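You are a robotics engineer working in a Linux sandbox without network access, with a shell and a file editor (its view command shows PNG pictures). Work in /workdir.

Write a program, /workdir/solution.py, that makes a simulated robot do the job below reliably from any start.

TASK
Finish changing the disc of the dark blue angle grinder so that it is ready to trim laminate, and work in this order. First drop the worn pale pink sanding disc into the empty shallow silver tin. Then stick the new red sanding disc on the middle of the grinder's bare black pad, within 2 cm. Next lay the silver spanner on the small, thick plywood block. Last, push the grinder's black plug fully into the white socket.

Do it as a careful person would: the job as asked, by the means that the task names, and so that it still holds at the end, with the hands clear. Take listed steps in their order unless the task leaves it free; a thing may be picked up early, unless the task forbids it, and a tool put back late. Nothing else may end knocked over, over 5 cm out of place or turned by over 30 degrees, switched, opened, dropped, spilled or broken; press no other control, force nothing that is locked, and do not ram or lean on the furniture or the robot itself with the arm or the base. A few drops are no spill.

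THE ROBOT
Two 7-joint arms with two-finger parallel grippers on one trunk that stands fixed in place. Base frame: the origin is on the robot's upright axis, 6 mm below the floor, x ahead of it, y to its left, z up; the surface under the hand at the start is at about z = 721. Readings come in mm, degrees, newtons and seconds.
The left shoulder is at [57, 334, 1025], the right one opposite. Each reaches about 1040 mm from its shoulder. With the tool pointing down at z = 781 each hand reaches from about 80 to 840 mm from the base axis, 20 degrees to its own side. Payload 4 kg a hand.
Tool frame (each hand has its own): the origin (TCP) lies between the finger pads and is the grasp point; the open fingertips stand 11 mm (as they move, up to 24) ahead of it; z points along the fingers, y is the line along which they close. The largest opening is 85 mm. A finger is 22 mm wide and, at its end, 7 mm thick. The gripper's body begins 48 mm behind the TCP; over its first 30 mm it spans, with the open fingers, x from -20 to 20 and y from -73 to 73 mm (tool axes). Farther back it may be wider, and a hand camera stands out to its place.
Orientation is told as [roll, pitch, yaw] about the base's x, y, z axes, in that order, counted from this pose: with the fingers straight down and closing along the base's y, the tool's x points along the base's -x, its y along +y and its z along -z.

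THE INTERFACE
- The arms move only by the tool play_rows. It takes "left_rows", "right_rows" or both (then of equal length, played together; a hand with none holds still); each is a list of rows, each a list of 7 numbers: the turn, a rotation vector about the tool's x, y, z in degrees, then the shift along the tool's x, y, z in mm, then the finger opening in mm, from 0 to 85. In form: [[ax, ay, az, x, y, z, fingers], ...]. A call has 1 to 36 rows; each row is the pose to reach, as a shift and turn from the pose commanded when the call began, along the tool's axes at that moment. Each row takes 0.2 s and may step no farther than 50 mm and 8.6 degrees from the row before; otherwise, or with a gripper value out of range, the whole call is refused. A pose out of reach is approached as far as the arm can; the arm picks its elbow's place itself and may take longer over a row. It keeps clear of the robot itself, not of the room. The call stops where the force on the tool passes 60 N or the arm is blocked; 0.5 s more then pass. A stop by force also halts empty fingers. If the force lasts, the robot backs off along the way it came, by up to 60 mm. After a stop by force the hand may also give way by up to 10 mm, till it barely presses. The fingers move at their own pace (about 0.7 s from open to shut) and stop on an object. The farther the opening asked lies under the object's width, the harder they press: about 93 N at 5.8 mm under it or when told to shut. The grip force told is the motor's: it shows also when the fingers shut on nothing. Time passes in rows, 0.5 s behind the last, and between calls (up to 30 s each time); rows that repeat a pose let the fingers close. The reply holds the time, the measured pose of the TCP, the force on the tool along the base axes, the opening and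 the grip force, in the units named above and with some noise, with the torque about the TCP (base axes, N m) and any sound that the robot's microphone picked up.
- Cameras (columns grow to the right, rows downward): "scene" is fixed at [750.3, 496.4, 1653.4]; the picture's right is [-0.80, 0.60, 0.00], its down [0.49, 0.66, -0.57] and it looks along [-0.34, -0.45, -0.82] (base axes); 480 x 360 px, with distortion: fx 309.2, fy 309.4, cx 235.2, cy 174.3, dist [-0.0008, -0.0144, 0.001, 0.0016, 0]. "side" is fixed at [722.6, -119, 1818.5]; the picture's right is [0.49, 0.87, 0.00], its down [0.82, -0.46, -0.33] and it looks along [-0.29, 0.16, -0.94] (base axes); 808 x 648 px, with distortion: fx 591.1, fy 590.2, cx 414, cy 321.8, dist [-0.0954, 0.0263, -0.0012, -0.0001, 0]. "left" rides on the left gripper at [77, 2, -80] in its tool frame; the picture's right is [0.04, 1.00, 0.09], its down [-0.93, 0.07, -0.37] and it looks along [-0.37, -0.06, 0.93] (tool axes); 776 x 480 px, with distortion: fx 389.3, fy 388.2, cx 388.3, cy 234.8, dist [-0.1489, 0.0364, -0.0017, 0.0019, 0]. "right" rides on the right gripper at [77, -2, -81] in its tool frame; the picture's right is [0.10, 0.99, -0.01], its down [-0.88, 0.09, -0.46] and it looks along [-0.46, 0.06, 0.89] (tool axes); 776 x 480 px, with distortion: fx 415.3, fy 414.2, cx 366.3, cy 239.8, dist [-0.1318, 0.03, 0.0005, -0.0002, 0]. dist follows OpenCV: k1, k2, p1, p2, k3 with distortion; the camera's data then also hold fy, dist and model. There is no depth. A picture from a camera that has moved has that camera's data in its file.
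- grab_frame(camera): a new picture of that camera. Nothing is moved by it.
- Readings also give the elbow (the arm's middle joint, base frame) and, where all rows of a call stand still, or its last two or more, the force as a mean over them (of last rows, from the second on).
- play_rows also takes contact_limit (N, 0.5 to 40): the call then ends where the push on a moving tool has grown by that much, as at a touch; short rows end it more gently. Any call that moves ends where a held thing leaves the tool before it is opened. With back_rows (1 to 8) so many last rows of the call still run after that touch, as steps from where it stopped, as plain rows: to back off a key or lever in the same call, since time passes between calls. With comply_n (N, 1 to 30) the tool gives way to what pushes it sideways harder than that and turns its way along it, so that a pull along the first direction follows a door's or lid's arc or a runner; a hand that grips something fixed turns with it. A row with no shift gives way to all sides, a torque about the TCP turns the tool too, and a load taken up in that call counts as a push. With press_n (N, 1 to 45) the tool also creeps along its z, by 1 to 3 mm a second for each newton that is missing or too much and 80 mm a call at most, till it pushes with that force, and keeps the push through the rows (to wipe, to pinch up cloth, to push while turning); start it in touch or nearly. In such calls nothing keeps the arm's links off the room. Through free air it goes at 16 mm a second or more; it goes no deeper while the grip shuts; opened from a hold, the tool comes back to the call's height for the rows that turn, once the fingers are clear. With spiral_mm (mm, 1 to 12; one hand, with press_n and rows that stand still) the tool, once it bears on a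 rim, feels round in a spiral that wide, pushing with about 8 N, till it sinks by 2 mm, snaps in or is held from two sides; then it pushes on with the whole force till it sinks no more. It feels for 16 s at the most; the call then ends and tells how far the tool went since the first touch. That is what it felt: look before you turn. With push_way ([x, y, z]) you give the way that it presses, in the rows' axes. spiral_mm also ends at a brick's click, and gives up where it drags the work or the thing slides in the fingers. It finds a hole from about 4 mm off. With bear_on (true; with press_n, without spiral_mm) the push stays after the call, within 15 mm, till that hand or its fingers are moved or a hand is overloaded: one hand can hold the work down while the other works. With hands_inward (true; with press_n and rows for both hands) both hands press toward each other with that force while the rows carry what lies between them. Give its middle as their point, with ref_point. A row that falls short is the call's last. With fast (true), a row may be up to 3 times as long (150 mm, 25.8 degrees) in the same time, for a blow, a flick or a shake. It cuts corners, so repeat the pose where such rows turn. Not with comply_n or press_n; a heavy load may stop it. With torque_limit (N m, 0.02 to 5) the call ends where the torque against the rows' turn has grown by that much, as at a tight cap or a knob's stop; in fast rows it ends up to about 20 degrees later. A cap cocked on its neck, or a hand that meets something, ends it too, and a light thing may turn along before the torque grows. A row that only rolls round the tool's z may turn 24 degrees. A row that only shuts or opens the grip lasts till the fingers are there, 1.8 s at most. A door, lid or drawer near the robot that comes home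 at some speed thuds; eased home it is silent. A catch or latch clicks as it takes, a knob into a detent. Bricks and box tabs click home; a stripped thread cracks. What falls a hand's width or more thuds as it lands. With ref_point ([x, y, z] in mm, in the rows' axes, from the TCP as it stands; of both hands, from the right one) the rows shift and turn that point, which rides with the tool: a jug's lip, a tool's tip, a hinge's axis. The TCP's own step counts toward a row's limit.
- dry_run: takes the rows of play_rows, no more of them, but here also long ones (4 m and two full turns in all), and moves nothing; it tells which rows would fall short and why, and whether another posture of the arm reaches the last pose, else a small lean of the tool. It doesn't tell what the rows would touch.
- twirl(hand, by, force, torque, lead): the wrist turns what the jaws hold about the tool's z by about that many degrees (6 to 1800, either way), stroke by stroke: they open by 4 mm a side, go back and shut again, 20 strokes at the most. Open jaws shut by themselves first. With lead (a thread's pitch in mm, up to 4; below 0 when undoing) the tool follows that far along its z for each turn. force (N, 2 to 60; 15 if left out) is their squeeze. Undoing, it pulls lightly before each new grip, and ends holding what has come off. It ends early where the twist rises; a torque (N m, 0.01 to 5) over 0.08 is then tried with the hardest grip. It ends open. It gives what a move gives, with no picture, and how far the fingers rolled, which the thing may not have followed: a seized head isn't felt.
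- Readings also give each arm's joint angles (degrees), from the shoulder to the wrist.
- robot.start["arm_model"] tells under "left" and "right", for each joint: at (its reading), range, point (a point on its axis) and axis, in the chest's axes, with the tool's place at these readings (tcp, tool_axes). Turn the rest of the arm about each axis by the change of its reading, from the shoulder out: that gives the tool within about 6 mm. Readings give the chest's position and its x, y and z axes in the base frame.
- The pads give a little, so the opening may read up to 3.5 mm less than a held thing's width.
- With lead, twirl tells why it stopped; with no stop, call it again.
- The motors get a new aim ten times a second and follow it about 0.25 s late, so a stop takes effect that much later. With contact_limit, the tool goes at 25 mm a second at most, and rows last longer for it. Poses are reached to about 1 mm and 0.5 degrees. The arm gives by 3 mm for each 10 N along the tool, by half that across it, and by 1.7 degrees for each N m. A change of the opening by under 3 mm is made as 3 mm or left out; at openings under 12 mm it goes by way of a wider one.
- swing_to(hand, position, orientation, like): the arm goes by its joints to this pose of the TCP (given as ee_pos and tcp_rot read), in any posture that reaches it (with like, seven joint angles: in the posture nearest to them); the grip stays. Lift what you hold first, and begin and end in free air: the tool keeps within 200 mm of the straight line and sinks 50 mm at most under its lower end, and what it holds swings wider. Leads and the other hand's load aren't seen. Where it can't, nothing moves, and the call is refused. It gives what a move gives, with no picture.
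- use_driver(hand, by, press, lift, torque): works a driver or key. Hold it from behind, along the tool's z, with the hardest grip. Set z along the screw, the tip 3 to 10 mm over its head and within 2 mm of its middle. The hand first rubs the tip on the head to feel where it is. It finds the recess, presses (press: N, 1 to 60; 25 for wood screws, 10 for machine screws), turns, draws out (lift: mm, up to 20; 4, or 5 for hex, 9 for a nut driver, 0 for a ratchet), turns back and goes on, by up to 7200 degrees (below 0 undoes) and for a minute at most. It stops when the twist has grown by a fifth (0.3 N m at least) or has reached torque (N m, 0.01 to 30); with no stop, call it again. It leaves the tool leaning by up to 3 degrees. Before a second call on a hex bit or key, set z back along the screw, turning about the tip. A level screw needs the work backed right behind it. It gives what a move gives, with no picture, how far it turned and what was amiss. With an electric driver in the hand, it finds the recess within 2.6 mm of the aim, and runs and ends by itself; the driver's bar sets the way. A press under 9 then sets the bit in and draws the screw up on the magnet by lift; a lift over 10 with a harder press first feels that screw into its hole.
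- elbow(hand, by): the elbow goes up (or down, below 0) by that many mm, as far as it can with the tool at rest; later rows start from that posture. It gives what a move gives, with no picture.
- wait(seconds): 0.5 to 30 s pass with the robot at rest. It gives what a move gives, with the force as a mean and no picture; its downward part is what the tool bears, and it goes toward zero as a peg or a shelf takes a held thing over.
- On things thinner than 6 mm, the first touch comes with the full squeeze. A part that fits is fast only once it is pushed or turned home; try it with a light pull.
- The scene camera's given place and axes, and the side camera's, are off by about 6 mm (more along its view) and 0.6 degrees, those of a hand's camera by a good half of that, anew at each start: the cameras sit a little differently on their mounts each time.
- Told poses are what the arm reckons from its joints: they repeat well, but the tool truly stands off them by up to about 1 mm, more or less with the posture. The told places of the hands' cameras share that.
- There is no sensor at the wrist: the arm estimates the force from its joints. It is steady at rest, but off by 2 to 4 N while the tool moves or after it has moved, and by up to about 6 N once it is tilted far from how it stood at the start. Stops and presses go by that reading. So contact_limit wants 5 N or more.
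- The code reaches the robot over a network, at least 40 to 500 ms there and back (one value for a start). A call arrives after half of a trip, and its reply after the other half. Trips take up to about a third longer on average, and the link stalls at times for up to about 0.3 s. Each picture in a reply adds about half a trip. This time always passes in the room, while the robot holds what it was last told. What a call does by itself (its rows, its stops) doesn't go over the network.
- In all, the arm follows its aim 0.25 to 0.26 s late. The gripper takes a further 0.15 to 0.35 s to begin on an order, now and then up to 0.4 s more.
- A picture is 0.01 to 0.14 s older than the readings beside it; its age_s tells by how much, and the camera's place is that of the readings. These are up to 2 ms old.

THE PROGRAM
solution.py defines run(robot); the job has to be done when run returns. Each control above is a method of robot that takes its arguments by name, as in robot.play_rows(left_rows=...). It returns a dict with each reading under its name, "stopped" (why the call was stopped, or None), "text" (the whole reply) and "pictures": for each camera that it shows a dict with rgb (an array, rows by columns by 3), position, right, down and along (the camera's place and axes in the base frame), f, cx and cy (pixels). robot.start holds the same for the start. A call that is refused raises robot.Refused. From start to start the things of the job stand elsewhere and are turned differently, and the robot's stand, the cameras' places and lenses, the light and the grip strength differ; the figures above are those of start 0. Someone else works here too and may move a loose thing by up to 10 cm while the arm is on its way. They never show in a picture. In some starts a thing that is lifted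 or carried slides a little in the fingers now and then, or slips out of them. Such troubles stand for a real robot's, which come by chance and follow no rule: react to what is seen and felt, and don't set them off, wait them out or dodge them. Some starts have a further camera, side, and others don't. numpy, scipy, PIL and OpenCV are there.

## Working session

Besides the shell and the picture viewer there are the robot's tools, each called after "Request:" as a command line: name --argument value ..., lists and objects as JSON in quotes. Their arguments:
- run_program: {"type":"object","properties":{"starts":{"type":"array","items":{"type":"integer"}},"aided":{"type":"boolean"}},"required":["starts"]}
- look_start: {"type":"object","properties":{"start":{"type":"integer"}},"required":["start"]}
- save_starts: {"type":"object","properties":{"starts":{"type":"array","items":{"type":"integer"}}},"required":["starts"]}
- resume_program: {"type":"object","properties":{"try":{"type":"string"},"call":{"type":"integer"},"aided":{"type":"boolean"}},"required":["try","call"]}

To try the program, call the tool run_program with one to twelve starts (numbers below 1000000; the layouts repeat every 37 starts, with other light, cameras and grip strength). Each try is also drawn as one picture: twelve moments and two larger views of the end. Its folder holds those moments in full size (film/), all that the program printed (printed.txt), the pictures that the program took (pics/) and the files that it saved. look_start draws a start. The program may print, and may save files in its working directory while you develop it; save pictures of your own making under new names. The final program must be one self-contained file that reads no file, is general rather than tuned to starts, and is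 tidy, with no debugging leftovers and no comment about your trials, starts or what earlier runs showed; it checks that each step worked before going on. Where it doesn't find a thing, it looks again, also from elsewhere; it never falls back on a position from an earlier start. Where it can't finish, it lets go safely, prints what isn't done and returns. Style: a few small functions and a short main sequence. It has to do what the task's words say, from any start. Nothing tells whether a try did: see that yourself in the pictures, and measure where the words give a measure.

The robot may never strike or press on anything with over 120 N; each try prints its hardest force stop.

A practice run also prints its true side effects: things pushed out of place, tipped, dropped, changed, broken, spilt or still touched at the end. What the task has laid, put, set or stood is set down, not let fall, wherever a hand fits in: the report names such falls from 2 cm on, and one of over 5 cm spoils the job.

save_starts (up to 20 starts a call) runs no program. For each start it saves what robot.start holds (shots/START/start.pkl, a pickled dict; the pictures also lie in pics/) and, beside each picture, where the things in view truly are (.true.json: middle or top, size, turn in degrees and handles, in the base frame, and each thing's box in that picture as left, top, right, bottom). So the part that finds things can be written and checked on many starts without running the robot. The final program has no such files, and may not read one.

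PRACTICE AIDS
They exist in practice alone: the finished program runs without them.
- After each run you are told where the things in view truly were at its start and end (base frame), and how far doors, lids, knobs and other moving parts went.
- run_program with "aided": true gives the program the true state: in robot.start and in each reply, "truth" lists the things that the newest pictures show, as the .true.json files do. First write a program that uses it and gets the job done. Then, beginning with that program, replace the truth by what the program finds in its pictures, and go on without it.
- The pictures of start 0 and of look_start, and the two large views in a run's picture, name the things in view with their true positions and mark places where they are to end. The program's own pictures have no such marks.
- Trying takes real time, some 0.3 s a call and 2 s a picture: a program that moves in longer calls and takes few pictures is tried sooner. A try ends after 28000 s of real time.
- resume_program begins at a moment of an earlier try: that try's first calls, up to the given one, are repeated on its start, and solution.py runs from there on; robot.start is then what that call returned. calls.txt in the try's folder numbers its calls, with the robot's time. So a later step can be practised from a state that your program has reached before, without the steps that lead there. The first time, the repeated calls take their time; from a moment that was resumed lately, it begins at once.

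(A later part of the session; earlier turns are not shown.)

View /tmp/a.png

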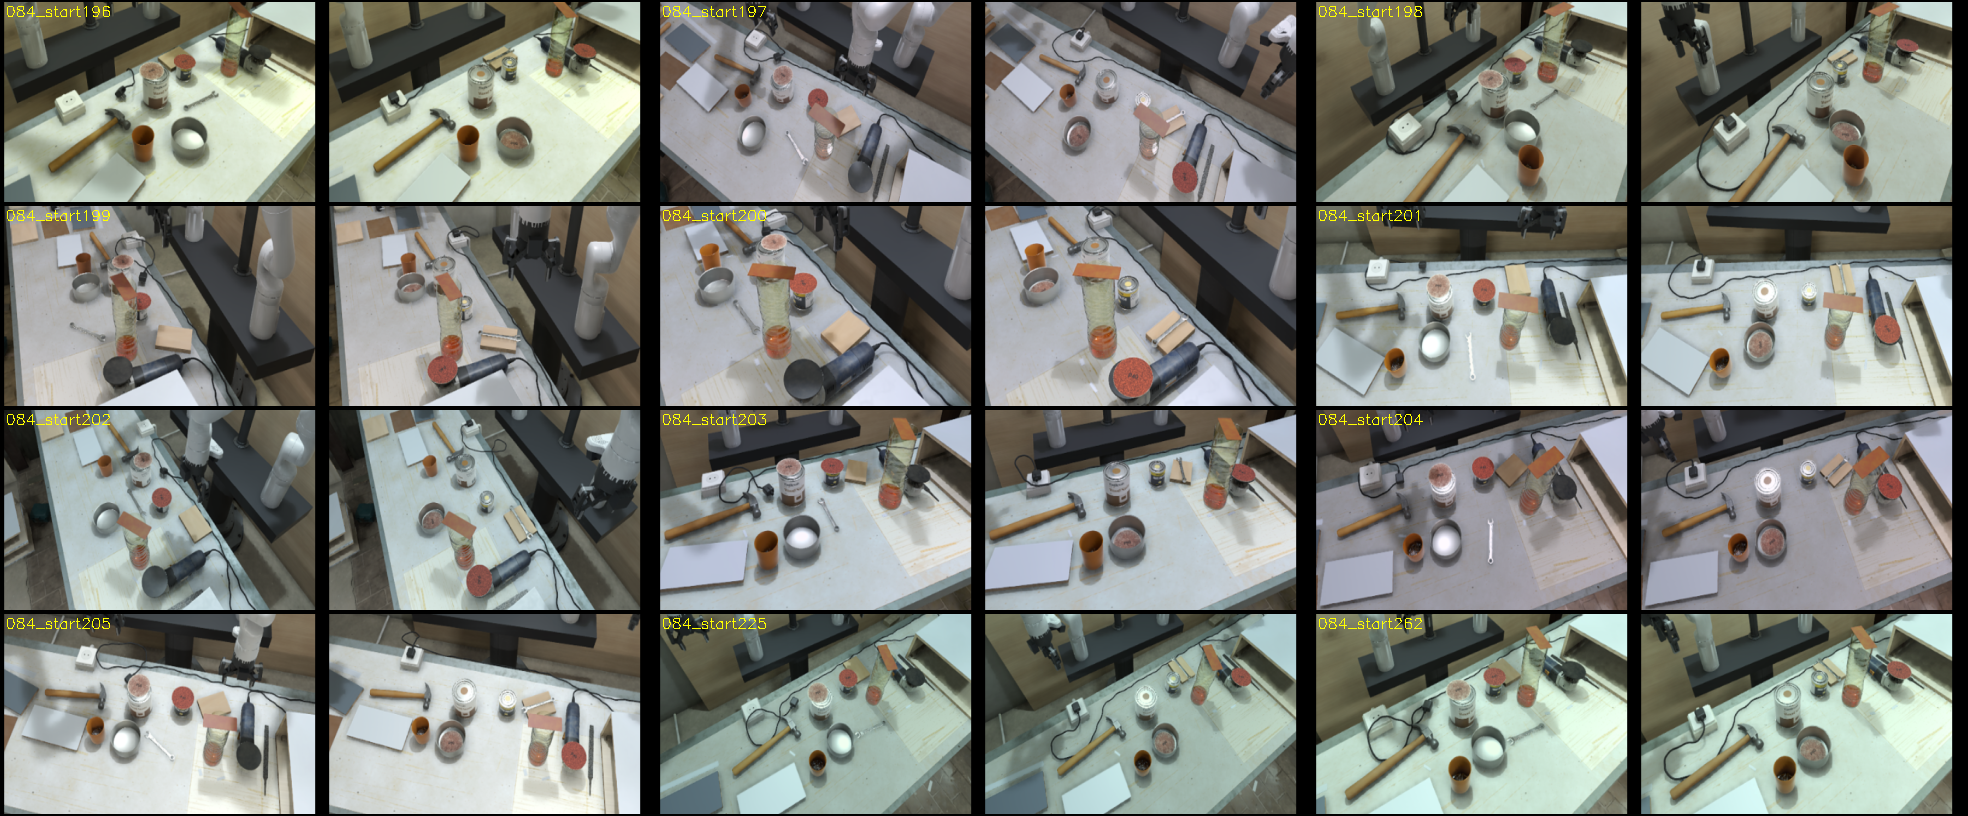

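Request:
run_program --starts '[206,207,208,209,210,211,212,214,215,218,219,220]'

```text
start 206: the program ran to its end; ended at 566 s after 222 calls; force stops 0; side effects: none; picture: runs/085_start206/film.png
truly, at the start (base frame, mm): used sanding disc middle [514.0, -62.0, 812.0], turned 91.0 degrees; shallow tin middle [719.0, 10.0, 725.0], turned 13.0 degrees; new coarse disc middle [502.0, 119.0, 772.0], turned 91.0 degrees; grinder pad face top [668.0, 397.0, 795.0], turned 91.0 degrees; spanner middle [745.0, 100.0, 705.0], turned 167.0 degrees; plywood block middle [418.0, 249.0, 709.0], turned -153.0 degrees; grinder plug middle [410.0, -200.0, 721.0], turned -24.0 degrees; socket middle [385.0, -347.0, 730.0], turned 91.0 degrees; glue spreader middle [592.0, 251.0, 965.0], turned 176.0 degrees; cut-off glue bottle middle [592.0, 251.0, 833.0], turned 151.0 degrees; claw hammer middle [546.0, -345.0, 715.0], turned 98.0 degrees; wood stain tin middle [533.0, -56.0, 756.0], turned 91.0 degrees; small wax polish tin middle [502.0, 119.0, 736.0], turned 91.0 degrees; laminate chip middle [624.0, -242.0, 702.0], turned 169.0 degrees; grinder switch middle [578.0, 364.0, 729.0], slid to 0.0 (shut 0.0, open 10.0); grinder cord middle [377.0, 282.0, 709.0]
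truly, at the end (base frame, mm): used sanding disc middle [722.0, 11.0, 706.0], turned 71.0 degrees; shallow tin middle [719.0, 10.0, 725.0], turned 13.0 degrees; new coarse disc middle [673.0, 394.0, 795.0], turned 22.0 degrees; grinder pad face top [668.0, 397.0, 795.0], turned 91.0 degrees; spanner middle [416.0, 249.0, 721.0], turned -153.0 degrees; plywood block middle [418.0, 249.0, 709.0], turned -153.0 degrees; grinder plug middle [385.0, -347.0, 744.0], turned -89.0 degrees; socket middle [385.0, -347.0, 730.0], turned 91.0 degrees; glue spreader middle [592.0, 251.0, 965.0], turned 176.0 degrees; cut-off glue bottle middle [592.0, 251.0, 833.0], turned 151.0 degrees; grinder pad middle [668.0, 397.0, 789.0], turned to -0.0 degrees (shut 0.0, open 360.0); angle grinder middle [556.0, 394.0, 735.0], turned 1.0 degrees
truly, parts that move: grinder switch slides from 0 (shut) to 10 (open) mm: 0 at the start, 0 to 0 on the way, 0 at the end; grinder pad turns from 0 (shut) to 360 (open) degrees: 0 at the start, 0 to 0 on the way, -0 at the end; spindle lock button slides from 0 (shut) to 4 (open) mm: -0 at the start, -0 to -0 on the way, -0 at the end

start 207: the program ran to its end; ended at 500 s after 212 calls; force stops 0; side effects: none; picture: runs/085_start207/film.png
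truly, at the start (base frame, mm): used sanding disc middle [532.0, -81.0, 928.0], turned 96.0 degrees; shallow tin middle [788.0, -13.0, 828.0], turned 87.0 degrees; new coarse disc middle [503.0, 127.0, 876.0], turned 96.0 degrees; grinder pad face top [670.0, 462.0, 909.0], turned 96.0 degrees; spanner middle [637.0, 35.0, 805.0], turned 121.0 degrees; plywood block middle [467.0, 271.0, 810.0], turned -1.0 degrees; grinder plug middle [499.0, -258.0, 824.0], turned 125.0 degrees; socket middle [410.0, -423.0, 836.0], turned 96.0 degrees; glue spreader middle [679.0, 263.0, 1096.0], turned 70.0 degrees; cut-off glue bottle middle [679.0, 263.0, 948.0], turned 45.0 degrees; wood stain tin middle [555.0, -73.0, 864.0], turned 96.0 degrees; small wax polish tin middle [503.0, 127.0, 838.0], turned 96.0 degrees; grinder switch middle [569.0, 415.0, 833.0], slid to 0.0 (shut 0.0, open 12.0); grinder cord middle [353.0, 356.0, 806.0]; angle grinder middle [540.0, 449.0, 840.0], turned 6.0 degrees; grinder pad middle [670.0, 462.0, 902.0], turned to 0.0 degrees (shut 0.0, open 360.0)
truly, at the end (base frame, mm): used sanding disc middle [793.0, -10.0, 806.0], turned 82.0 degrees; shallow tin middle [788.0, -13.0, 828.0], turned 87.0 degrees; new coarse disc middle [669.0, 462.0, 909.0], turned 58.0 degrees; grinder pad face top [670.0, 462.0, 909.0], turned 98.0 degrees; spanner middle [469.0, 271.0, 824.0], turned -151.0 degrees; plywood block middle [467.0, 271.0, 810.0], turned -1.0 degrees; grinder plug middle [410.0, -423.0, 849.0], turned 96.0 degrees; socket middle [410.0, -423.0, 836.0], turned 96.0 degrees; angle grinder middle [540.0, 449.0, 840.0], turned 6.0 degrees; glue spreader middle [679.0, 263.0, 1096.0], turned 70.0 degrees; grinder pad middle [670.0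, 462.0, 902.0], turned to 2.0 degrees (shut 0.0, open 360.0); grinder switch middle [569.0, 416.0, 833.0], slid to 0.0 (shut 0.0, open 12.0); grinder cord middle [335.0, 334.0, 808.0]; flat file middle [587.0, 540.0, 803.0], turned -171.0 degrees; cut-off glue bottle middle [679.0, 263.0, 948.0], turned 45.0 degrees; claw hammer middle [596.0, -407.0, 817.0], turned 102.0 degrees
truly, parts that move: grinder switch slides from 0 (shut) to 12 (open) mm: 0 at the start, 0 to 0 on the way, 0 at the end; grinder pad turns from 0 (shut) to 360 (open) degrees: 0 at the start, 0 to 2 on the way, 2 at the end

start 208: the program ran to its end; ended at 526 s after 193 calls; force stops 0; side effects: none; picture: runs/085_start208/film.png
truly, at the start (base frame, mm): used sanding disc middle [502.0, -49.0, 810.0], turned 95.0 degrees; shallow tin middle [674.0, -65.0, 724.0], turned 63.0 degrees; new coarse disc middle [478.0, 130.0, 763.0], turned 95.0 degrees; grinder pad face top [626.0, 418.0, 794.0], turned 95.0 degrees; spanner middle [681.0, 116.0, 704.0], turned 48.0 degrees; plywood block middle [444.0, 236.0, 709.0], turned -178.0 degrees; grinder plug middle [407.0, -234.0, 720.0], turned 99.0 degrees; socket middle [392.0, -342.0, 729.0], turned 95.0 degrees; glue spreader middle [622.0, 286.0, 968.0], turned 78.0 degrees; cut-off glue bottle middle [622.0, 286.0, 834.0], turned 53.0 degrees; small wax polish tin middle [478.0, 131.0, 731.0], turned 95.0 degrees; wood stain tin middle [520.0, -43.0, 755.0], turned 95.0 degrees; grinder pad middle [626.0, 418.0, 788.0], turned to 0.0 degrees (shut 0.0, open 360.0); grinder switch middle [538.0, 379.0, 728.0], slid to 0.0 (shut 0.0, open 10.0); angle grinder middle [514.0, 408.0, 734.0], turned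 5.0 degrees; grinder cord middle [354.0, 286.0, 705.0]
truly, at the end (base frame, mm): used sanding disc middle [673.0, -67.0, 705.0], turned 95.0 degrees; shallow tin middle [674.0, -65.0, 724.0], turned 62.0 degrees; new coarse disc middle [635.0, 418.0, 794.0], turned 44.0 degrees; grinder pad face top [626.0, 418.0, 794.0], turned 95.0 degrees; spanner middle [443.0, 237.0, 721.0], turned 3.0 degrees; plywood block middle [444.0, 236.0, 709.0], turned -178.0 degrees; grinder plug middle [392.0, -342.0, 743.0], turned 96.0 degrees; socket middle [392.0, -342.0, 729.0], turned 95.0 degrees; glue spreader middle [622.0, 286.0, 968.0], turned 78.0 degrees; grinder pad middle [626.0, 418.0, 788.0], turned to -0.3 degrees (shut 0.0, open 360.0); cut-off glue bottle middle [622.0, 286.0, 834.0], turned 53.0 degrees; angle grinder middle [514.0, 408.0, 734.0], turned 5.0 degrees; grinder switch middle [538.0, 379.0, 728.0], slid to 0.0 (shut 0.0, open 10.0)
truly, parts that move: grinder pad turns from 0 (shut) to 360 (open) degrees: 0 at the start, -0.3 to 0 on the way, -0.3 at the end; grinder switch slides from 0 (shut) to 10 (open) mm: 0 at the start, 0 to 0 on the way, 0 at the end

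start 209: the program ran to its end; ended at 526 s after 213 calls; force stops 0; side effects: none; picture: runs/085_start209/film.png
truly, at the start (base frame, mm): used sanding disc middle [495.0, -133.0, 921.0], turned 89.0 degrees; shallow tin middle [733.0, -150.0, 823.0], turned 5.0 degrees; new coarse disc middle [491.0, 73.0, 870.0], turned 89.0 degrees; grinder pad face top [694.0, 379.0, 902.0], turned 89.0 degrees; spanner middle [734.0, 49.0, 800.0], turned -60.0 degrees; plywood block middle [410.0, 222.0, 805.0], turned 160.0 degrees; grinder plug middle [414.0, -182.0, 819.0], turned -177.0 degrees; socket middle [336.0, -451.0, 831.0], turned 89.0 degrees; glue spreader middle [622.0, 193.0, 1083.0], turned 96.0 degrees; wood stain tin middle [518.0, -128.0, 858.0], turned 89.0 degrees; cut-off glue bottle middle [622.0, 193.0, 939.0], turned 71.0 degrees; small wax polish tin middle [491.0, 73.0, 833.0], turned 89.0 degrees; claw hammer middle [518.0, -457.0, 813.0], turned 95.0 degrees; amber screw tub middle [652.0, -283.0, 838.0], turned 34.0 degrees; grinder cord middle [342.0, 310.0, 801.0]; laminate chip middle [620.0, -343.0, 797.0], turned -149.0 degrees
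truly, at the end (base frame, mm): used sanding disc middle [726.0, -151.0, 801.0], turned 119.0 degrees; shallow tin middle [733.0, -150.0, 823.0], turned 5.0 degrees; new coarse disc middle [695.0, 381.0, 903.0], turned 40.0 degrees; grinder pad face top [694.0, 379.0, 902.0], turned 91.0 degrees; spanner middle [409.0, 221.0, 818.0], turned -19.0 degrees; plywood block middle [410.0, 222.0, 805.0], turned 160.0 degrees; grinder plug middle [336.0, -451.0, 845.0], turned -92.0 degrees; socket middle [336.0, -451.0, 831.0], turned 89.0 degrees; glue spreader middle [622.0, 193.0, 1083.0], turned 96.0 degrees; angle grinder middle [567.0, 382.0, 835.0], turned -2.0 degrees; claw hammer middle [518.0, -457.0, 813.0], turned 95.0 degrees; grinder switch middle [590.0, 346.0, 828.0], slid to 0.0 (shut 0.0, open 12.0); grinder pad middle [694.0, 379.0, 896.0], turned to 2.0 degrees (shut 0.0, open 360.0); flat file middle [636.0, 459.0, 799.0], turned 171.0 degrees; cut-off glue bottle middle [622.0, 193.0, 939.0], turned 71.0 degrees; laminate chip middle [620.0, -343.0, 797.0], turned -149.0 degrees
truly, parts that move: grinder switch slides from 0 (shut) to 12 (open) mm: 0 at the start, 0 to 0 on the way, 0 at the end; grinder pad turns from 0 (shut) to 360 (open) degrees: 0 at the start, -0.2 to 2 on the way, 2 at the end; spindle lock button slides from 0 (shut) to 4 (open) mm: -0 at the start, -0 to 4.2 on the way, -0 at the end

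start 210: the program ran to its end; ended at 476 s after 189 calls; force stops 0; side effects: none; picture: runs/085_start210/film.png
truly, at the start (base frame, mm): used sanding disc middle [566.0, -211.0, 897.0], turned 84.0 degrees; shallow tin middle [798.0, -256.0, 802.0], turned -167.0 degrees; new coarse disc middle [578.0, -11.0, 851.0], turned 84.0 degrees; grinder pad face top [798.0, 270.0, 879.0], turned 84.0 degrees; spanner middle [724.0, -83.0, 779.0], turned -171.0 degrees; plywood block middle [532.0, 140.0, 784.0], turned 165.0 degrees; grinder plug middle [470.0, -354.0, 798.0], turned 145.0 degrees; socket middle [387.0, -507.0, 809.0], turned 84.0 degrees; grinder cord middle [463.0, 224.0, 781.0]; wood stain tin middle [588.0, -208.0, 836.0], turned 84.0 degrees; small wax polish tin middle [578.0, -11.0, 813.0], turned 84.0 degrees; glue spreader middle [779.0, 147.0, 1043.0], turned 162.0 degrees; claw hammer middle [565.0, -527.0, 790.0], turned 91.0 degrees; cut-off glue bottle middle [779.0, 147.0, 909.0], turned 137.0 degrees; grinder switch middle [694.0, 246.0, 806.0], slid to 0.0 (shut 0.0, open 11.0); angle grinder middle [674.0, 283.0, 813.0], turned -6.0 degrees
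truly, at the end (base frame, mm): used sanding disc middle [801.0, -257.0, 780.0], turned 104.0 degrees; shallow tin middle [798.0, -256.0, 802.0], turned -167.0 degrees; new coarse disc middle [795.0, 269.0, 879.0], turned 45.0 degrees; grinder pad face top [798.0, 270.0, 879.0], turned 97.0 degrees; spanner middle [528.0, 139.0, 797.0], turned 165.0 degrees; plywood block middle [531.0, 139.0, 784.0], turned 165.0 degrees; grinder plug middle [387.0, -507.0, 823.0], turned 84.0 degrees; socket middle [387.0, -507.0, 809.0], turned 84.0 degrees; claw hammer middle [565.0, -527.0, 790.0], turned 91.0 degrees; wood stain tin middle [588.0, -208.0, 836.0], turned 84.0 degrees; laminate chip middle [675.0, -428.0, 776.0], turned 159.0 degrees
truly, parts that move: grinder switch slides from 0 (shut) to 11 (open) mm: 0 at the start, 0 to 0 on the way, 0 at the end; grinder pad turns from 0 (shut) to 360 (open) degrees: 0 at the start, 0 to 12.8 on the way, 12.4 at the end

start 211: the program ran to its end; ended at 505 s after 192 calls; force stops 0; side effects: none; picture: runs/085_start211/film.png
truly, at the start (base frame, mm): used sanding disc middle [515.0, -131.0, 911.0], turned 90.0 degrees; shallow tin middle [736.0, -135.0, 814.0], turned -19.0 degrees; new coarse disc middle [506.0, 71.0, 861.0], turned 90.0 degrees; grinder pad face top [697.0, 378.0, 892.0], turned 90.0 degrees; spanner middle [644.0, 2.0, 791.0], turned -20.0 degrees; plywood block middle [388.0, 213.0, 796.0], turned -63.0 degrees; grinder plug middle [462.0, -258.0, 810.0], turned -36.0 degrees; socket middle [366.0, -449.0, 821.0], turned 90.0 degrees; glue spreader middle [622.0, 198.0, 1090.0], turned 143.0 degrees; cut-off glue bottle middle [622.0, 198.0, 938.0], turned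 118.0 degrees; wood stain tin middle [537.0, -126.0, 849.0], turned 90.0 degrees; claw hammer middle [548.0, -450.0, 803.0], turned 97.0 degrees; small wax polish tin middle [506.0, 71.0, 824.0], turned 90.0 degrees; grinder switch middle [596.0, 343.0, 819.0], slid to 0.0 (shut 0.0, open 11.0); angle grinder middle [571.0, 378.0, 825.0], turned 0.0 degrees; grinder pad middle [697.0, 378.0, 886.0], turned to 0.0 degrees (shut 0.0, open 360.0)
truly, at the end (base frame, mm): used sanding disc middle [741.0, -136.0, 792.0], turned 106.0 degrees; shallow tin middle [736.0, -135.0, 814.0], turned -19.0 degrees; new coarse disc middle [695.0, 377.0, 893.0], turned 39.0 degrees; grinder pad face top [697.0, 378.0, 892.0], turned 89.0 degrees; spanner middle [385.0, 219.0, 809.0], turned 117.0 degrees; plywood block middle [388.0, 213.0, 796.0], turned -63.0 degrees; grinder plug middle [366.0, -449.0, 835.0], turned -90.0 degrees; socket middle [366.0, -449.0, 821.0], turned 90.0 degrees; glue spreader middle [622.0, 198.0, 1090.0], turned 143.0 degrees; angle grinder middle [571.0, 378.0, 825.0], turned 0.0 degrees; claw hammer middle [548.0, -450.0, 803.0], turned 97.0 degrees; grinder pad middle [697.0, 378.0, 886.0], turned to -1.1 degrees (shut 0.0, open 360.0); grinder switch middle [596.0, 343.0, 819.0], slid to 0.0 (shut 0.0, open 11.0); flat file middle [622.0, 487.0, 790.0], turned 172.0 degrees; cut-off glue bottle middle [622.0, 198.0, 938.0], turned 118.0 degrees; white drawer front middle [692.0, -509.0, 795.0], turned 84.0 degrees
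truly, parts that move: grinder switch slides from 0 (shut) to 11 (open) mm: 0 at the start, 0 to 0 on the way, 0 at the end; grinder pad turns from 0 (shut) to 360 (open) degrees: 0 at the start, -1.1 to 0 on the way, -1.1 at the end

start 212: the program ran to its end; ended at 464 s after 200 calls; force stops 0; side effects: none; picture: runs/085_start212/film.png
truly, at the start (base frame, mm): used sanding disc middle [507.0, -33.0, 817.0], turned 85.0 degrees; shallow tin middle [714.0, -61.0, 730.0], turned 22.0 degrees; new coarse disc middle [514.0, 150.0, 771.0], turned 85.0 degrees; grinder pad face top [711.0, 412.0, 800.0], turned 85.0 degrees; spanner middle [608.0, 57.0, 709.0], turned 0.0 degrees; plywood block middle [469.0, 310.0, 714.0], turned -9.0 degrees; grinder plug middle [386.0, -69.0, 726.0], turned 54.0 degrees; socket middle [348.0, -307.0, 735.0], turned 85.0 degrees; glue spreader middle [619.0, 262.0, 965.0], turned 108.0 degrees; cut-off glue bottle middle [619.0, 262.0, 835.0], turned 83.0 degrees; wood stain tin middle [527.0, -30.0, 761.0], turned 85.0 degrees; grinder pad middle [711.0, 412.0, 794.0], turned to 0.0 degrees (shut 0.0, open 360.0); grinder switch middle [616.0, 388.0, 734.0], slid to 0.0 (shut 0.0, open 10.0); angle grinder middle [597.0, 422.0, 740.0], turned -5.0 degrees; claw hammer middle [509.0, -322.0, 719.0], turned 92.0 degrees; grinder cord middle [439.0, 333.0, 714.0]
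truly, at the end (base frame, mm): used sanding disc middle [716.0, -60.0, 710.0], turned 46.0 degrees; shallow tin middle [714.0, -61.0, 730.0], turned 22.0 degrees; new coarse disc middle [717.0, 411.0, 801.0], turned 119.0 degrees; grinder pad face top [711.0, 412.0, 800.0], turned 90.0 degrees; spanner middle [468.0, 311.0, 725.0], turned -8.0 degrees; plywood block middle [469.0, 310.0, 714.0], turned -9.0 degrees; grinder plug middle [348.0, -307.0, 749.0], turned 85.0 degrees; socket middle [348.0, -307.0, 735.0], turned 85.0 degrees; glue spreader middle [619.0, 262.0, 965.0], turned 108.0 degrees; cut-off glue bottle middle [619.0, 262.0, 835.0], turned 83.0 degrees
truly, parts that move: grinder pad turns from 0 (shut) to 360 (open) degrees: 0 at the start, 0 to 4.8 on the way, 4.8 at the end; grinder switch slides from 0 (shut) to 10 (open) mm: 0 at the start, 0 to 0 on the way, 0 at the end

start 214: the program ran to its end; ended at 675 s after 238 calls; force stops 0; side effects: none; picture: runs/085_start214/film.png
truly, at the start (base frame, mm): used sanding disc middle [579.0, -149.0, 902.0], turned 94.0 degrees; shallow tin middle [829.0, -69.0, 805.0], turned -106.0 degrees; new coarse disc middle [557.0, 51.0, 857.0], turned 94.0 degrees; grinder pad face top [729.0, 367.0, 883.0], turned 94.0 degrees; spanner middle [793.0, 74.0, 783.0], turned -152.0 degrees; plywood block middle [431.0, 124.0, 788.0], turned -90.0 degrees; grinder plug middle [458.0, -212.0, 801.0], turned -4.0 degrees; socket middle [451.0, -473.0, 812.0], turned 94.0 degrees; glue spreader middle [687.0, 179.0, 1060.0], turned 111.0 degrees; wood stain tin middle [601.0, -143.0, 840.0], turned 94.0 degrees; grinder cord middle [425.0, 233.0, 787.0]; cut-off glue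 bottle middle [687.0, 179.0, 919.0], turned 86.0 degrees; small wax polish tin middle [557.0, 51.0, 817.0], turned 94.0 degrees; claw hammer middle [631.0, -463.0, 794.0], turned 100.0 degrees; grinder switch middle [631.0, 326.0, 810.0], slid to 0.0 (shut 0.0, open 11.0); angle grinder middle [604.0, 360.0, 817.0], turned 4.0 degrees
truly, at the end (base frame, mm): used sanding disc middle [828.0, -67.0, 784.0], turned 100.0 degrees; shallow tin middle [829.0, -69.0, 805.0], turned -106.0 degrees; new coarse disc middle [730.0, 366.0, 884.0], turned 43.0 degrees; grinder pad face top [729.0, 367.0, 883.0], turned 92.0 degrees; spanner middle [430.0, 128.0, 801.0], turned 91.0 degrees; plywood block middle [431.0, 124.0, 788.0], turned -90.0 degrees; grinder plug middle [451.0, -473.0, 826.0], turned -86.0 degrees; socket middle [451.0, -473.0, 812.0], turned 94.0 degrees; angle grinder middle [604.0, 360.0, 817.0], turned 4.0 degrees; glue spreader middle [687.0, 179.0, 1060.0], turned 111.0 degrees; claw hammer middle [631.0, -463.0, 794.0], turned 100.0 degrees; grinder switch middle [630.0, 326.0, 810.0], slid to 0.0 (shut 0.0, open 11.0); grinder pad middle [729.0, 367.0, 876.0], turned to -1.7 degrees (shut 0.0, open 360.0); flat file middle [652.0, 445.0, 781.0], turned -173.0 degrees; grinder cord middle [410.0, 206.0, 784.0]
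truly, parts that move: grinder switch slides from 0 (shut) to 11 (open) mm: 0 at the start, 0 to 0 on the way, 0 at the end; grinder pad turns from 0 (shut) to 360 (open) degrees: 0 at the start, -1.7 to 0 on the way, -1.7 at the end; spindle lock button slides from 0 (shut) to 4 (open) mm: -0 at the start, -0 to -0 on the way, -0 at the end

start 215: the program ran to its end; ended at 611 s after 241 calls; force stops 0; side effects: none; picture: runs/085_start215/film.png
truly, at the start (base frame, mm): used sanding disc middle [535.0, -237.0, 909.0], turned 85.0 degrees; shallow tin middle [812.0, -289.0, 811.0], turned 155.0 degrees; new coarse disc middle [543.0, -31.0, 857.0], turned 85.0 degrees; grinder pad face top [763.0, 262.0, 890.0], turned 85.0 degrees; spanner middle [754.0, -68.0, 788.0], turned 41.0 degrees; plywood block middle [545.0, 123.0, 793.0], turned 158.0 degrees; grinder plug middle [513.0, -349.0, 801.0], turned 128.0 degrees; socket middle [358.0, -545.0, 818.0], turned 85.0 degrees; glue spreader middle [713.0, 58.0, 1089.0], turned 100.0 degrees; cut-off glue bottle middle [713.0, 58.0, 936.0], turned 75.0 degrees; small wax polish tin middle [543.0, -31.0, 820.0], turned 85.0 degrees; wood stain tin middle [558.0, -234.0, 846.0], turned 85.0 degrees; grinder switch middle [658.0, 235.0, 815.0], slid to 0.0 (shut 0.0, open 12.0); grinder cord middle [431.0, 202.0, 790.0]; grinder pad middle [763.0, 262.0, 883.0], turned to 0.0 degrees (shut 0.0, open 360.0); angle grinder middle [636.0, 273.0, 822.0], turned -5.0 degrees
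truly, at the end (base frame, mm): used sanding disc middle [815.0, -289.0, 789.0], turned 114.0 degrees; shallow tin middle [812.0, -289.0, 811.0], turned 155.0 degrees; new coarse disc middle [771.0, 261.0, 890.0], turned 146.0 degrees; grinder pad face top [763.0, 262.0, 890.0], turned 85.0 degrees; spanner middle [542.0, 124.0, 806.0], turned -21.0 degrees; plywood block middle [545.0, 123.0, 793.0], turned 158.0 degrees; grinder plug middle [358.0, -545.0, 832.0], turned 85.0 degrees; socket middle [358.0, -545.0, 818.0], turned 85.0 degrees; claw hammer middle [539.0, -561.0, 800.0], turned 92.0 degrees; wood stain tin middle [558.0, -234.0, 846.0], turned 85.0 degrees; laminate chip middle [653.0, -466.0, 784.0], turned 48.0 degrees; amber screw tub middle [723.0, -403.0, 826.0], turned 130.0 degrees
truly, parts that move: grinder switch slides from 0 (shut) to 12 (open) mm: 0 at the start, 0 to 0 on the way, 0 at the end; grinder pad turns from 0 (shut) to 360 (open) degrees: 0 at the start, 0 to 0 on the way, 0 at the end

start 218: the program ran to its end; ended at 478 s after 190 calls; force stops 0; side effects: none; picture: runs/085_start218/film.png
truly, at the start (base frame, mm): used sanding disc middle [530.0, -159.0, 831.0], turned 85.0 degrees; shallow tin middle [682.0, -178.0, 741.0], turned 83.0 degrees; new coarse disc middle [537.0, 28.0, 788.0], turned 85.0 degrees; grinder pad face top [737.0, 297.0, 813.0], turned 85.0 degrees; spanner middle [643.0, -24.0, 720.0], turned 53.0 degrees; plywood block middle [420.0, 33.0, 725.0], turned -78.0 degrees; grinder plug middle [439.0, -89.0, 737.0], turned -136.0 degrees; socket middle [369.0, -440.0, 747.0], turned 85.0 degrees; glue spreader middle [685.0, 132.0, 996.0], turned 158.0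 degrees; cut-off glue bottle middle [685.0, 132.0, 856.0], turned 133.0 degrees; claw hammer middle [536.0, -455.0, 731.0], turned 92.0 degrees; wood stain tin middle [551.0, -156.0, 773.0], turned 85.0 degrees; small wax polish tin middle [537.0, 28.0, 752.0], turned 85.0 degrees; amber screw tub middle [689.0, -306.0, 755.0], turned 52.0 degrees; laminate chip middle [629.0, -373.0, 717.0], turned -164.0 degrees; grinder switch middle [640.0, 272.0, 746.0], slid to 0.0 (shut 0.0, open 11.0)
truly, at the end (base frame, mm): used sanding disc middle [686.0, -178.0, 721.0], turned 31.0 degrees; shallow tin middle [682.0, -178.0, 741.0], turned 83.0 degrees; new coarse disc middle [743.0, 295.0, 814.0], turned 66.0 degrees; grinder pad face top [737.0, 297.0, 813.0], turned 85.0 degrees; spanner middle [418.0, 37.0, 738.0], turned 103.0 degrees; plywood block middle [420.0, 33.0, 725.0], turned -78.0 degrees; grinder plug middle [369.0, -440.0, 761.0], turned -95.0 degrees; socket middle [369.0, -440.0, 747.0], turned 85.0 degrees; claw hammer middle [536.0, -455.0, 731.0], turned 92.0 degrees
truly, parts that move: grinder switch slides from 0 (shut) to 11 (open) mm: 0 at the start, 0 to 0 on the way, 0 at the end; grinder pad turns from 0 (shut) to 360 (open) degrees: 0 at the start, 0 to 0 on the way, 0 at the end

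start 219: the program ran to its end; ended at 589 s after 217 calls; force stops 0; side effects: none; picture: runs/085_start219/film.png
truly, at the start (base frame, mm): used sanding disc middle [529.0, -202.0, 832.0], turned 85.0 degrees; shallow tin middle [766.0, -244.0, 742.0], turned 68.0 degrees; new coarse disc middle [537.0, -13.0, 788.0], turned 85.0 degrees; grinder pad face top [740.0, 256.0, 814.0], turned 85.0 degrees; spanner middle [773.0, -48.0, 720.0], turned -4.0 degrees; plywood block middle [423.0, 89.0, 725.0], turned 100.0 degrees; grinder plug middle [404.0, -187.0, 738.0], turned 137.0 degrees; socket middle [364.0, -483.0, 747.0], turned 85.0 degrees; glue spreader middle [638.0, 140.0, 997.0], turned 110.0 degrees; cut-off glue bottle middle [638.0, 140.0, 856.0], turned 85.0 degrees; small wax polish tin middle [537.0, -13.0, 752.0], turned 85.0 degrees; grinder switch middle [643.0, 232.0, 746.0], slid to 0.0 (shut 0.0, open 11.0); angle grinder middle [624.0, 266.0, 752.0], turned -5.0 degrees; grinder pad middle [740.0, 256.0, 808.0], turned to -0.0 degrees (shut 0.0, open 360.0); wood stain tin middle [549.0, -198.0, 774.0], turned 85.0 degrees; claw hammer middle [530.0, -499.0, 731.0], turned 92.0 degrees
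truly, at the end (base frame, mm): used sanding disc middle [765.0, -241.0, 721.0], turned 105.0 degrees; shallow tin middle [766.0, -244.0, 742.0], turned 68.0 degrees; new coarse disc middle [745.0, 251.0, 815.0], turned 119.0 degrees; grinder pad face top [740.0, 256.0, 814.0], turned 89.0 degrees; spanner middle [423.0, 89.0, 737.0], turned 101.0 degrees; plywood block middle [423.0, 89.0, 725.0], turned 100.0 degrees; grinder plug middle [364.0, -483.0, 761.0], turned 86.0 degrees; socket middle [364.0, -483.0, 747.0], turned 85.0 degrees; glue spreader middle [638.0, 140.0, 997.0], turned 110.0 degrees; claw hammer middle [530.0, -499.0, 731.0], turned 92.0 degrees
truly, parts that move: grinder switch slides from 0 (shut) to 11 (open) mm: 0 at the start, 0 to 0 on the way, 0 at the end; grinder pad turns from 0 (shut) to 360 (open) degrees: -0 at the start, -0 to 4.3 on the way, 3.6 at the end

start 220: the program ran to its end; ended at 518 s after 209 calls; force stops 0; side effects: none; picture: runs/085_start220/film.png
truly, at the start (base frame, mm): used sanding disc middle [499.0, -199.0, 907.0], turned 88.0 degrees; shallow tin middle [749.0, -230.0, 809.0], turned 42.0 degrees; new coarse disc middle [498.0, 6.0, 860.0], turned 88.0 degrees; grinder pad face top [706.0, 309.0, 888.0], turned 88.0 degrees; spanner middle [705.0, 5.0, 786.0], turned -101.0 degrees; plywood block middle [401.0, 175.0, 791.0], turned 18.0 degrees; grinder plug middle [472.0, -310.0, 805.0], turned -36.0 degrees; socket middle [335.0, -515.0, 816.0], turned 88.0 degrees; glue spreader middle [662.0, 131.0, 1047.0], turned 69.0 degrees; wood stain tin middle [522.0, -195.0, 844.0], turned 88.0 degrees; small wax polish tin middle [498.0, 6.0, 821.0], turned 88.0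 degrees; grinder cord middle [374.0, 205.0, 791.0]; cut-off glue bottle middle [662.0, 131.0, 914.0], turned 44.0 degrees; claw hammer middle [518.0, -523.0, 798.0], turned 95.0 degrees
truly, at the end (base frame, mm): used sanding disc middle [752.0, -229.0, 787.0], turned 106.0 degrees; shallow tin middle [750.0, -230.0, 809.0], turned 42.0 degrees; new coarse disc middle [713.0, 309.0, 889.0], turned 148.0 degrees; grinder pad face top [706.0, 309.0, 888.0], turned 87.0 degrees; spanner middle [396.0, 174.0, 804.0], turned -162.0 degrees; plywood block middle [401.0, 175.0, 791.0], turned 18.0 degrees; grinder plug middle [335.0, -515.0, 830.0], turned -92.0 degrees; socket middle [335.0, -515.0, 816.0], turned 88.0 degrees; claw hammer middle [518.0, -523.0, 798.0], turned 95.0 degrees; angle grinder middle [578.0, 314.0, 821.0], turned -2.0 degrees; flat file middle [635.0, 397.0, 784.0], turned -179.0 degrees; laminate chip middle [629.0, -416.0, 783.0], turned -164.0 degrees; grinder pad middle [706.0, 309.0, 882.0], turned to -0.5 degrees (shut 0.0, open 360.0); wood stain tin middle [522.0, -195.0, 844.0], turned 88.0 degrees; grinder switch middle [601.0, 278.0, 814.0], slid to 0.0 (shut 0.0, open 12.0); glue spreader middle [662.0, 131.0, 1047.0], turned 69.0 degrees
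truly, parts that move: grinder switch slides from 0 (shut) to 12 (open) mm: 0 at the start, 0 to 0 on the way, 0 at the end; grinder pad turns from 0 (shut) to 360 (open) degrees: 0 at the start, -0.6 to 0 on the way, -0.5 at the end
```

```bash
cd /workdir && ls runs | tail -15 && ls runs/085_start209 && cat runs/085_start209/printed.txt && cat runs/085_start209/calls.txt | cut -c1-220
```

```text
084_start205
084_start225
084_start262
085_start206
085_start207
085_start208
085_start209
085_start210
085_start211
085_start212
085_start214
085_start215
085_start218
085_start219
085_start220
calls.txt
film
film.png
pics
printed.txt
solution.py
1 1.4 s play_rows
2 4.1 s swing_to
3 6.5 s play_rows
4 7.4 s play_rows
5 9.9 s swing_to
6 11.6 s play_rows
7 13.5 s play_rows
8 13.7 s grab_frame
9 15.7 s play_rows
10 15.8 s grab_frame
11 17.5 s play_rows
12 17.6 s grab_frame
13 20.6 s play_rows
14 20.7 s grab_frame
15 23.6 s play_rows
16 23.7 s grab_frame
17 26.6 s play_rows
18 26.7 s grab_frame
19 29.5 s play_rows
20 29.6 s grab_frame
21 31.8 s play_rows
22 32.0 s grab_frame
23 38.9 s play_rows
24 39.0 s grab_frame
25 40.3 s play_rows
26 40.5 s grab_frame
27 42.4 s play_rows
28 42.5 s grab_frame
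29 44.2 s play_rows
30 44.3 s grab_frame
31 47.3 s play_rows
32 47.4 s grab_frame
33 49.5 s play_rows
34 49.6 s grab_frame
35 52.7 s play_rows
36 52.8 s grab_frame
37 55.8 s play_rows
38 56.0 s grab_frame
39 58.1 s play_rows
40 58.2 s grab_frame
41 65.1 s play_rows
42 65.2 s grab_frame
43 95.3 s play_rows
44 95.4 s grab_frame
45 99.2 s play_rows
46 99.3 s grab_frame
47 103.5 s play_rows
48 103.6 s grab_frame
49 105.6 s play_rows
50 109.4 s play_rows
51 109.5 s grab_frame
52 111.0 s play_rows
53 113.0 s play_rows
54 115.0 s play_rows
55 116.3 s play_rows
56 117.9 s play_rows
57 119.1 s play_rows
58 121.2 s play_rows
59 123.0 s play_rows
60 127.0 s play_rows
61 127.2 s grab_frame
62 134.5 s play_rows
63 134.6 s grab_frame
64 136.3 s play_rows
65 137.3 s play_rows
66 139.3 s play_rows
67 143.5 s play_rows
68 143.6 s grab_frame
69 149.7 s play_rows
70 149.8 s grab_frame
71 153.5 s play_rows
72 153.6 s grab_frame
73 158.2 s play_rows
74 163.9 s play_rows
75 164.0 s grab_frame
76 167.7 s play_rows
77 167.8 s grab_frame
78 171.6 s play_rows
79 171.7 s grab_frame
80 173.9 s play_rows
81 179.0 s play_rows
82 179.1 s grab_frame
83 180.8 s play_rows
84 182.6 s play_rows
85 184.4 s play_rows
86 186.4 s play_rows
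87 188.3 s play_rows
88 189.5 s play_rows
89 191.3 s play_rows
90 193.9 s play_rows
91 203.0 s play_rows
92 204.2 s play_rows
93 204.3 s grab_frame
94 205.8 s play_rows
95 207.0 s play_rows
96 208.9 s play_rows
97 213.6 s play_rows
98 214.8 s play_rows
99 216.6 s play_rows
100 221.1 s play_rows
101 221.2 s grab_frame
102 227.4 s play_rows
103 227.5 s grab_frame
104 230.4 s play_rows
105 230.6 s grab_frame
106 232.8 s play_rows
107 236.2 s play_rows
108 244.1 s play_rows
109 247.2 s play_rows
110 248.1 s play_rows
111 250.7 s play_rows
112 252.0 s play_rows
113 255.6 s play_rows
114 258.5 s swing_to
115 260.7 s play_rows
116 267.3 s play_rows
117 267.4 s grab_frame
118 273.5 s play_rows
119 273.6 s grab_frame
120 278.4 s play_rows
121 278.7 s grab_frame
122 281.6 s play_rows
123 284.4 s play_rows
124 285.2 s play_rows
125 287.0 s play_rows
126 293.5 s play_rows
127 300.1 s play_rows
128 303.5 s play_rows
129 304.3 s play_rows
130 312.1 s play_rows
131 313.6 s play_rows
132 315.8 s play_rows
133 318.6 s play_rows
134 318.7 s grab_frame
135 323.5 s play_rows
136 323.6 s grab_frame
137 327.6 s play_rows
138 327.7 s grab_frame
139 332.4 s play_rows
140 332.6 s grab_frame
141 336.9 s play_rows
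142 337.1 s grab_frame
143 340.9 s play_rows
144 341.0 s grab_frame
145 343.9 s play_rows
146 350.0 s play_rows
147 350.1 s grab_frame
148 358.1 s play_rows
149 361.3 s play_rows
150 362.9 s play_rows
151 364.9 s play_rows
152 370.3 s play_rows
153 370.4 s grab_frame
154 378.3 s play_rows
155 381.4 s play_rows
156 382.2 s play_rows
157 383.9 s play_rows
158 385.2 s play_rows
159 387.3 s play_rows
160 390.3 s play_rows
161 390.4 s grab_frame
162 394.1 s play_rows
163 394.2 s grab_frame
164 399.1 s play_rows
165 399.2 s grab_frame
166 404.0 s play_rows
167 408.3 s play_rows
168 408.6 s grab_frame
169 412.8 s play_rows
170 412.9 s grab_frame
171 417.6 s play_rows
172 417.7 s grab_frame
173 422.1 s play_rows
174 422.3 s grab_frame
175 427.7 s play_rows
176 427.8 s grab_frame
177 431.9 s play_rows
178 432.1 s grab_frame
179 436.1 s play_rows
180 436.2 s grab_frame
181 438.2 s play_rows
182 446.6 s play_rows
183 446.7 s grab_frame
184 448.2 s play_rows
185 453.4 s play_rows
186 455.2 s play_rows
187 457.4 s play_rows
188 461.8 s play_rows
189 463.4 s play_rows
190 464.3 s play_rows
191 468.1 s play_rows
192 471.1 s play_rows
193 472.5 s play_rows
194 474.1 s play_rows
195 475.5 s play_rows
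196 477.5 s play_rows
197 479.6 s play_rows
198 487.4 s play_rows
199 490.4 s play_rows
200 491.3 s play_rows
201 493.9 s play_rows
202 495.2 s play_rows
203 497.6 s play_rows
204 503.9 s play_rows
205 504.1 s grab_frame
206 509.1 s play_rows
207 509.2 s grab_frame
208 513.9 s play_rows
209 514.0 s grab_frame
210 518.6 s play_rows
211 518.7 s grab_frame
212 523.1 s play_rows
213 526.0 s swing_to
```

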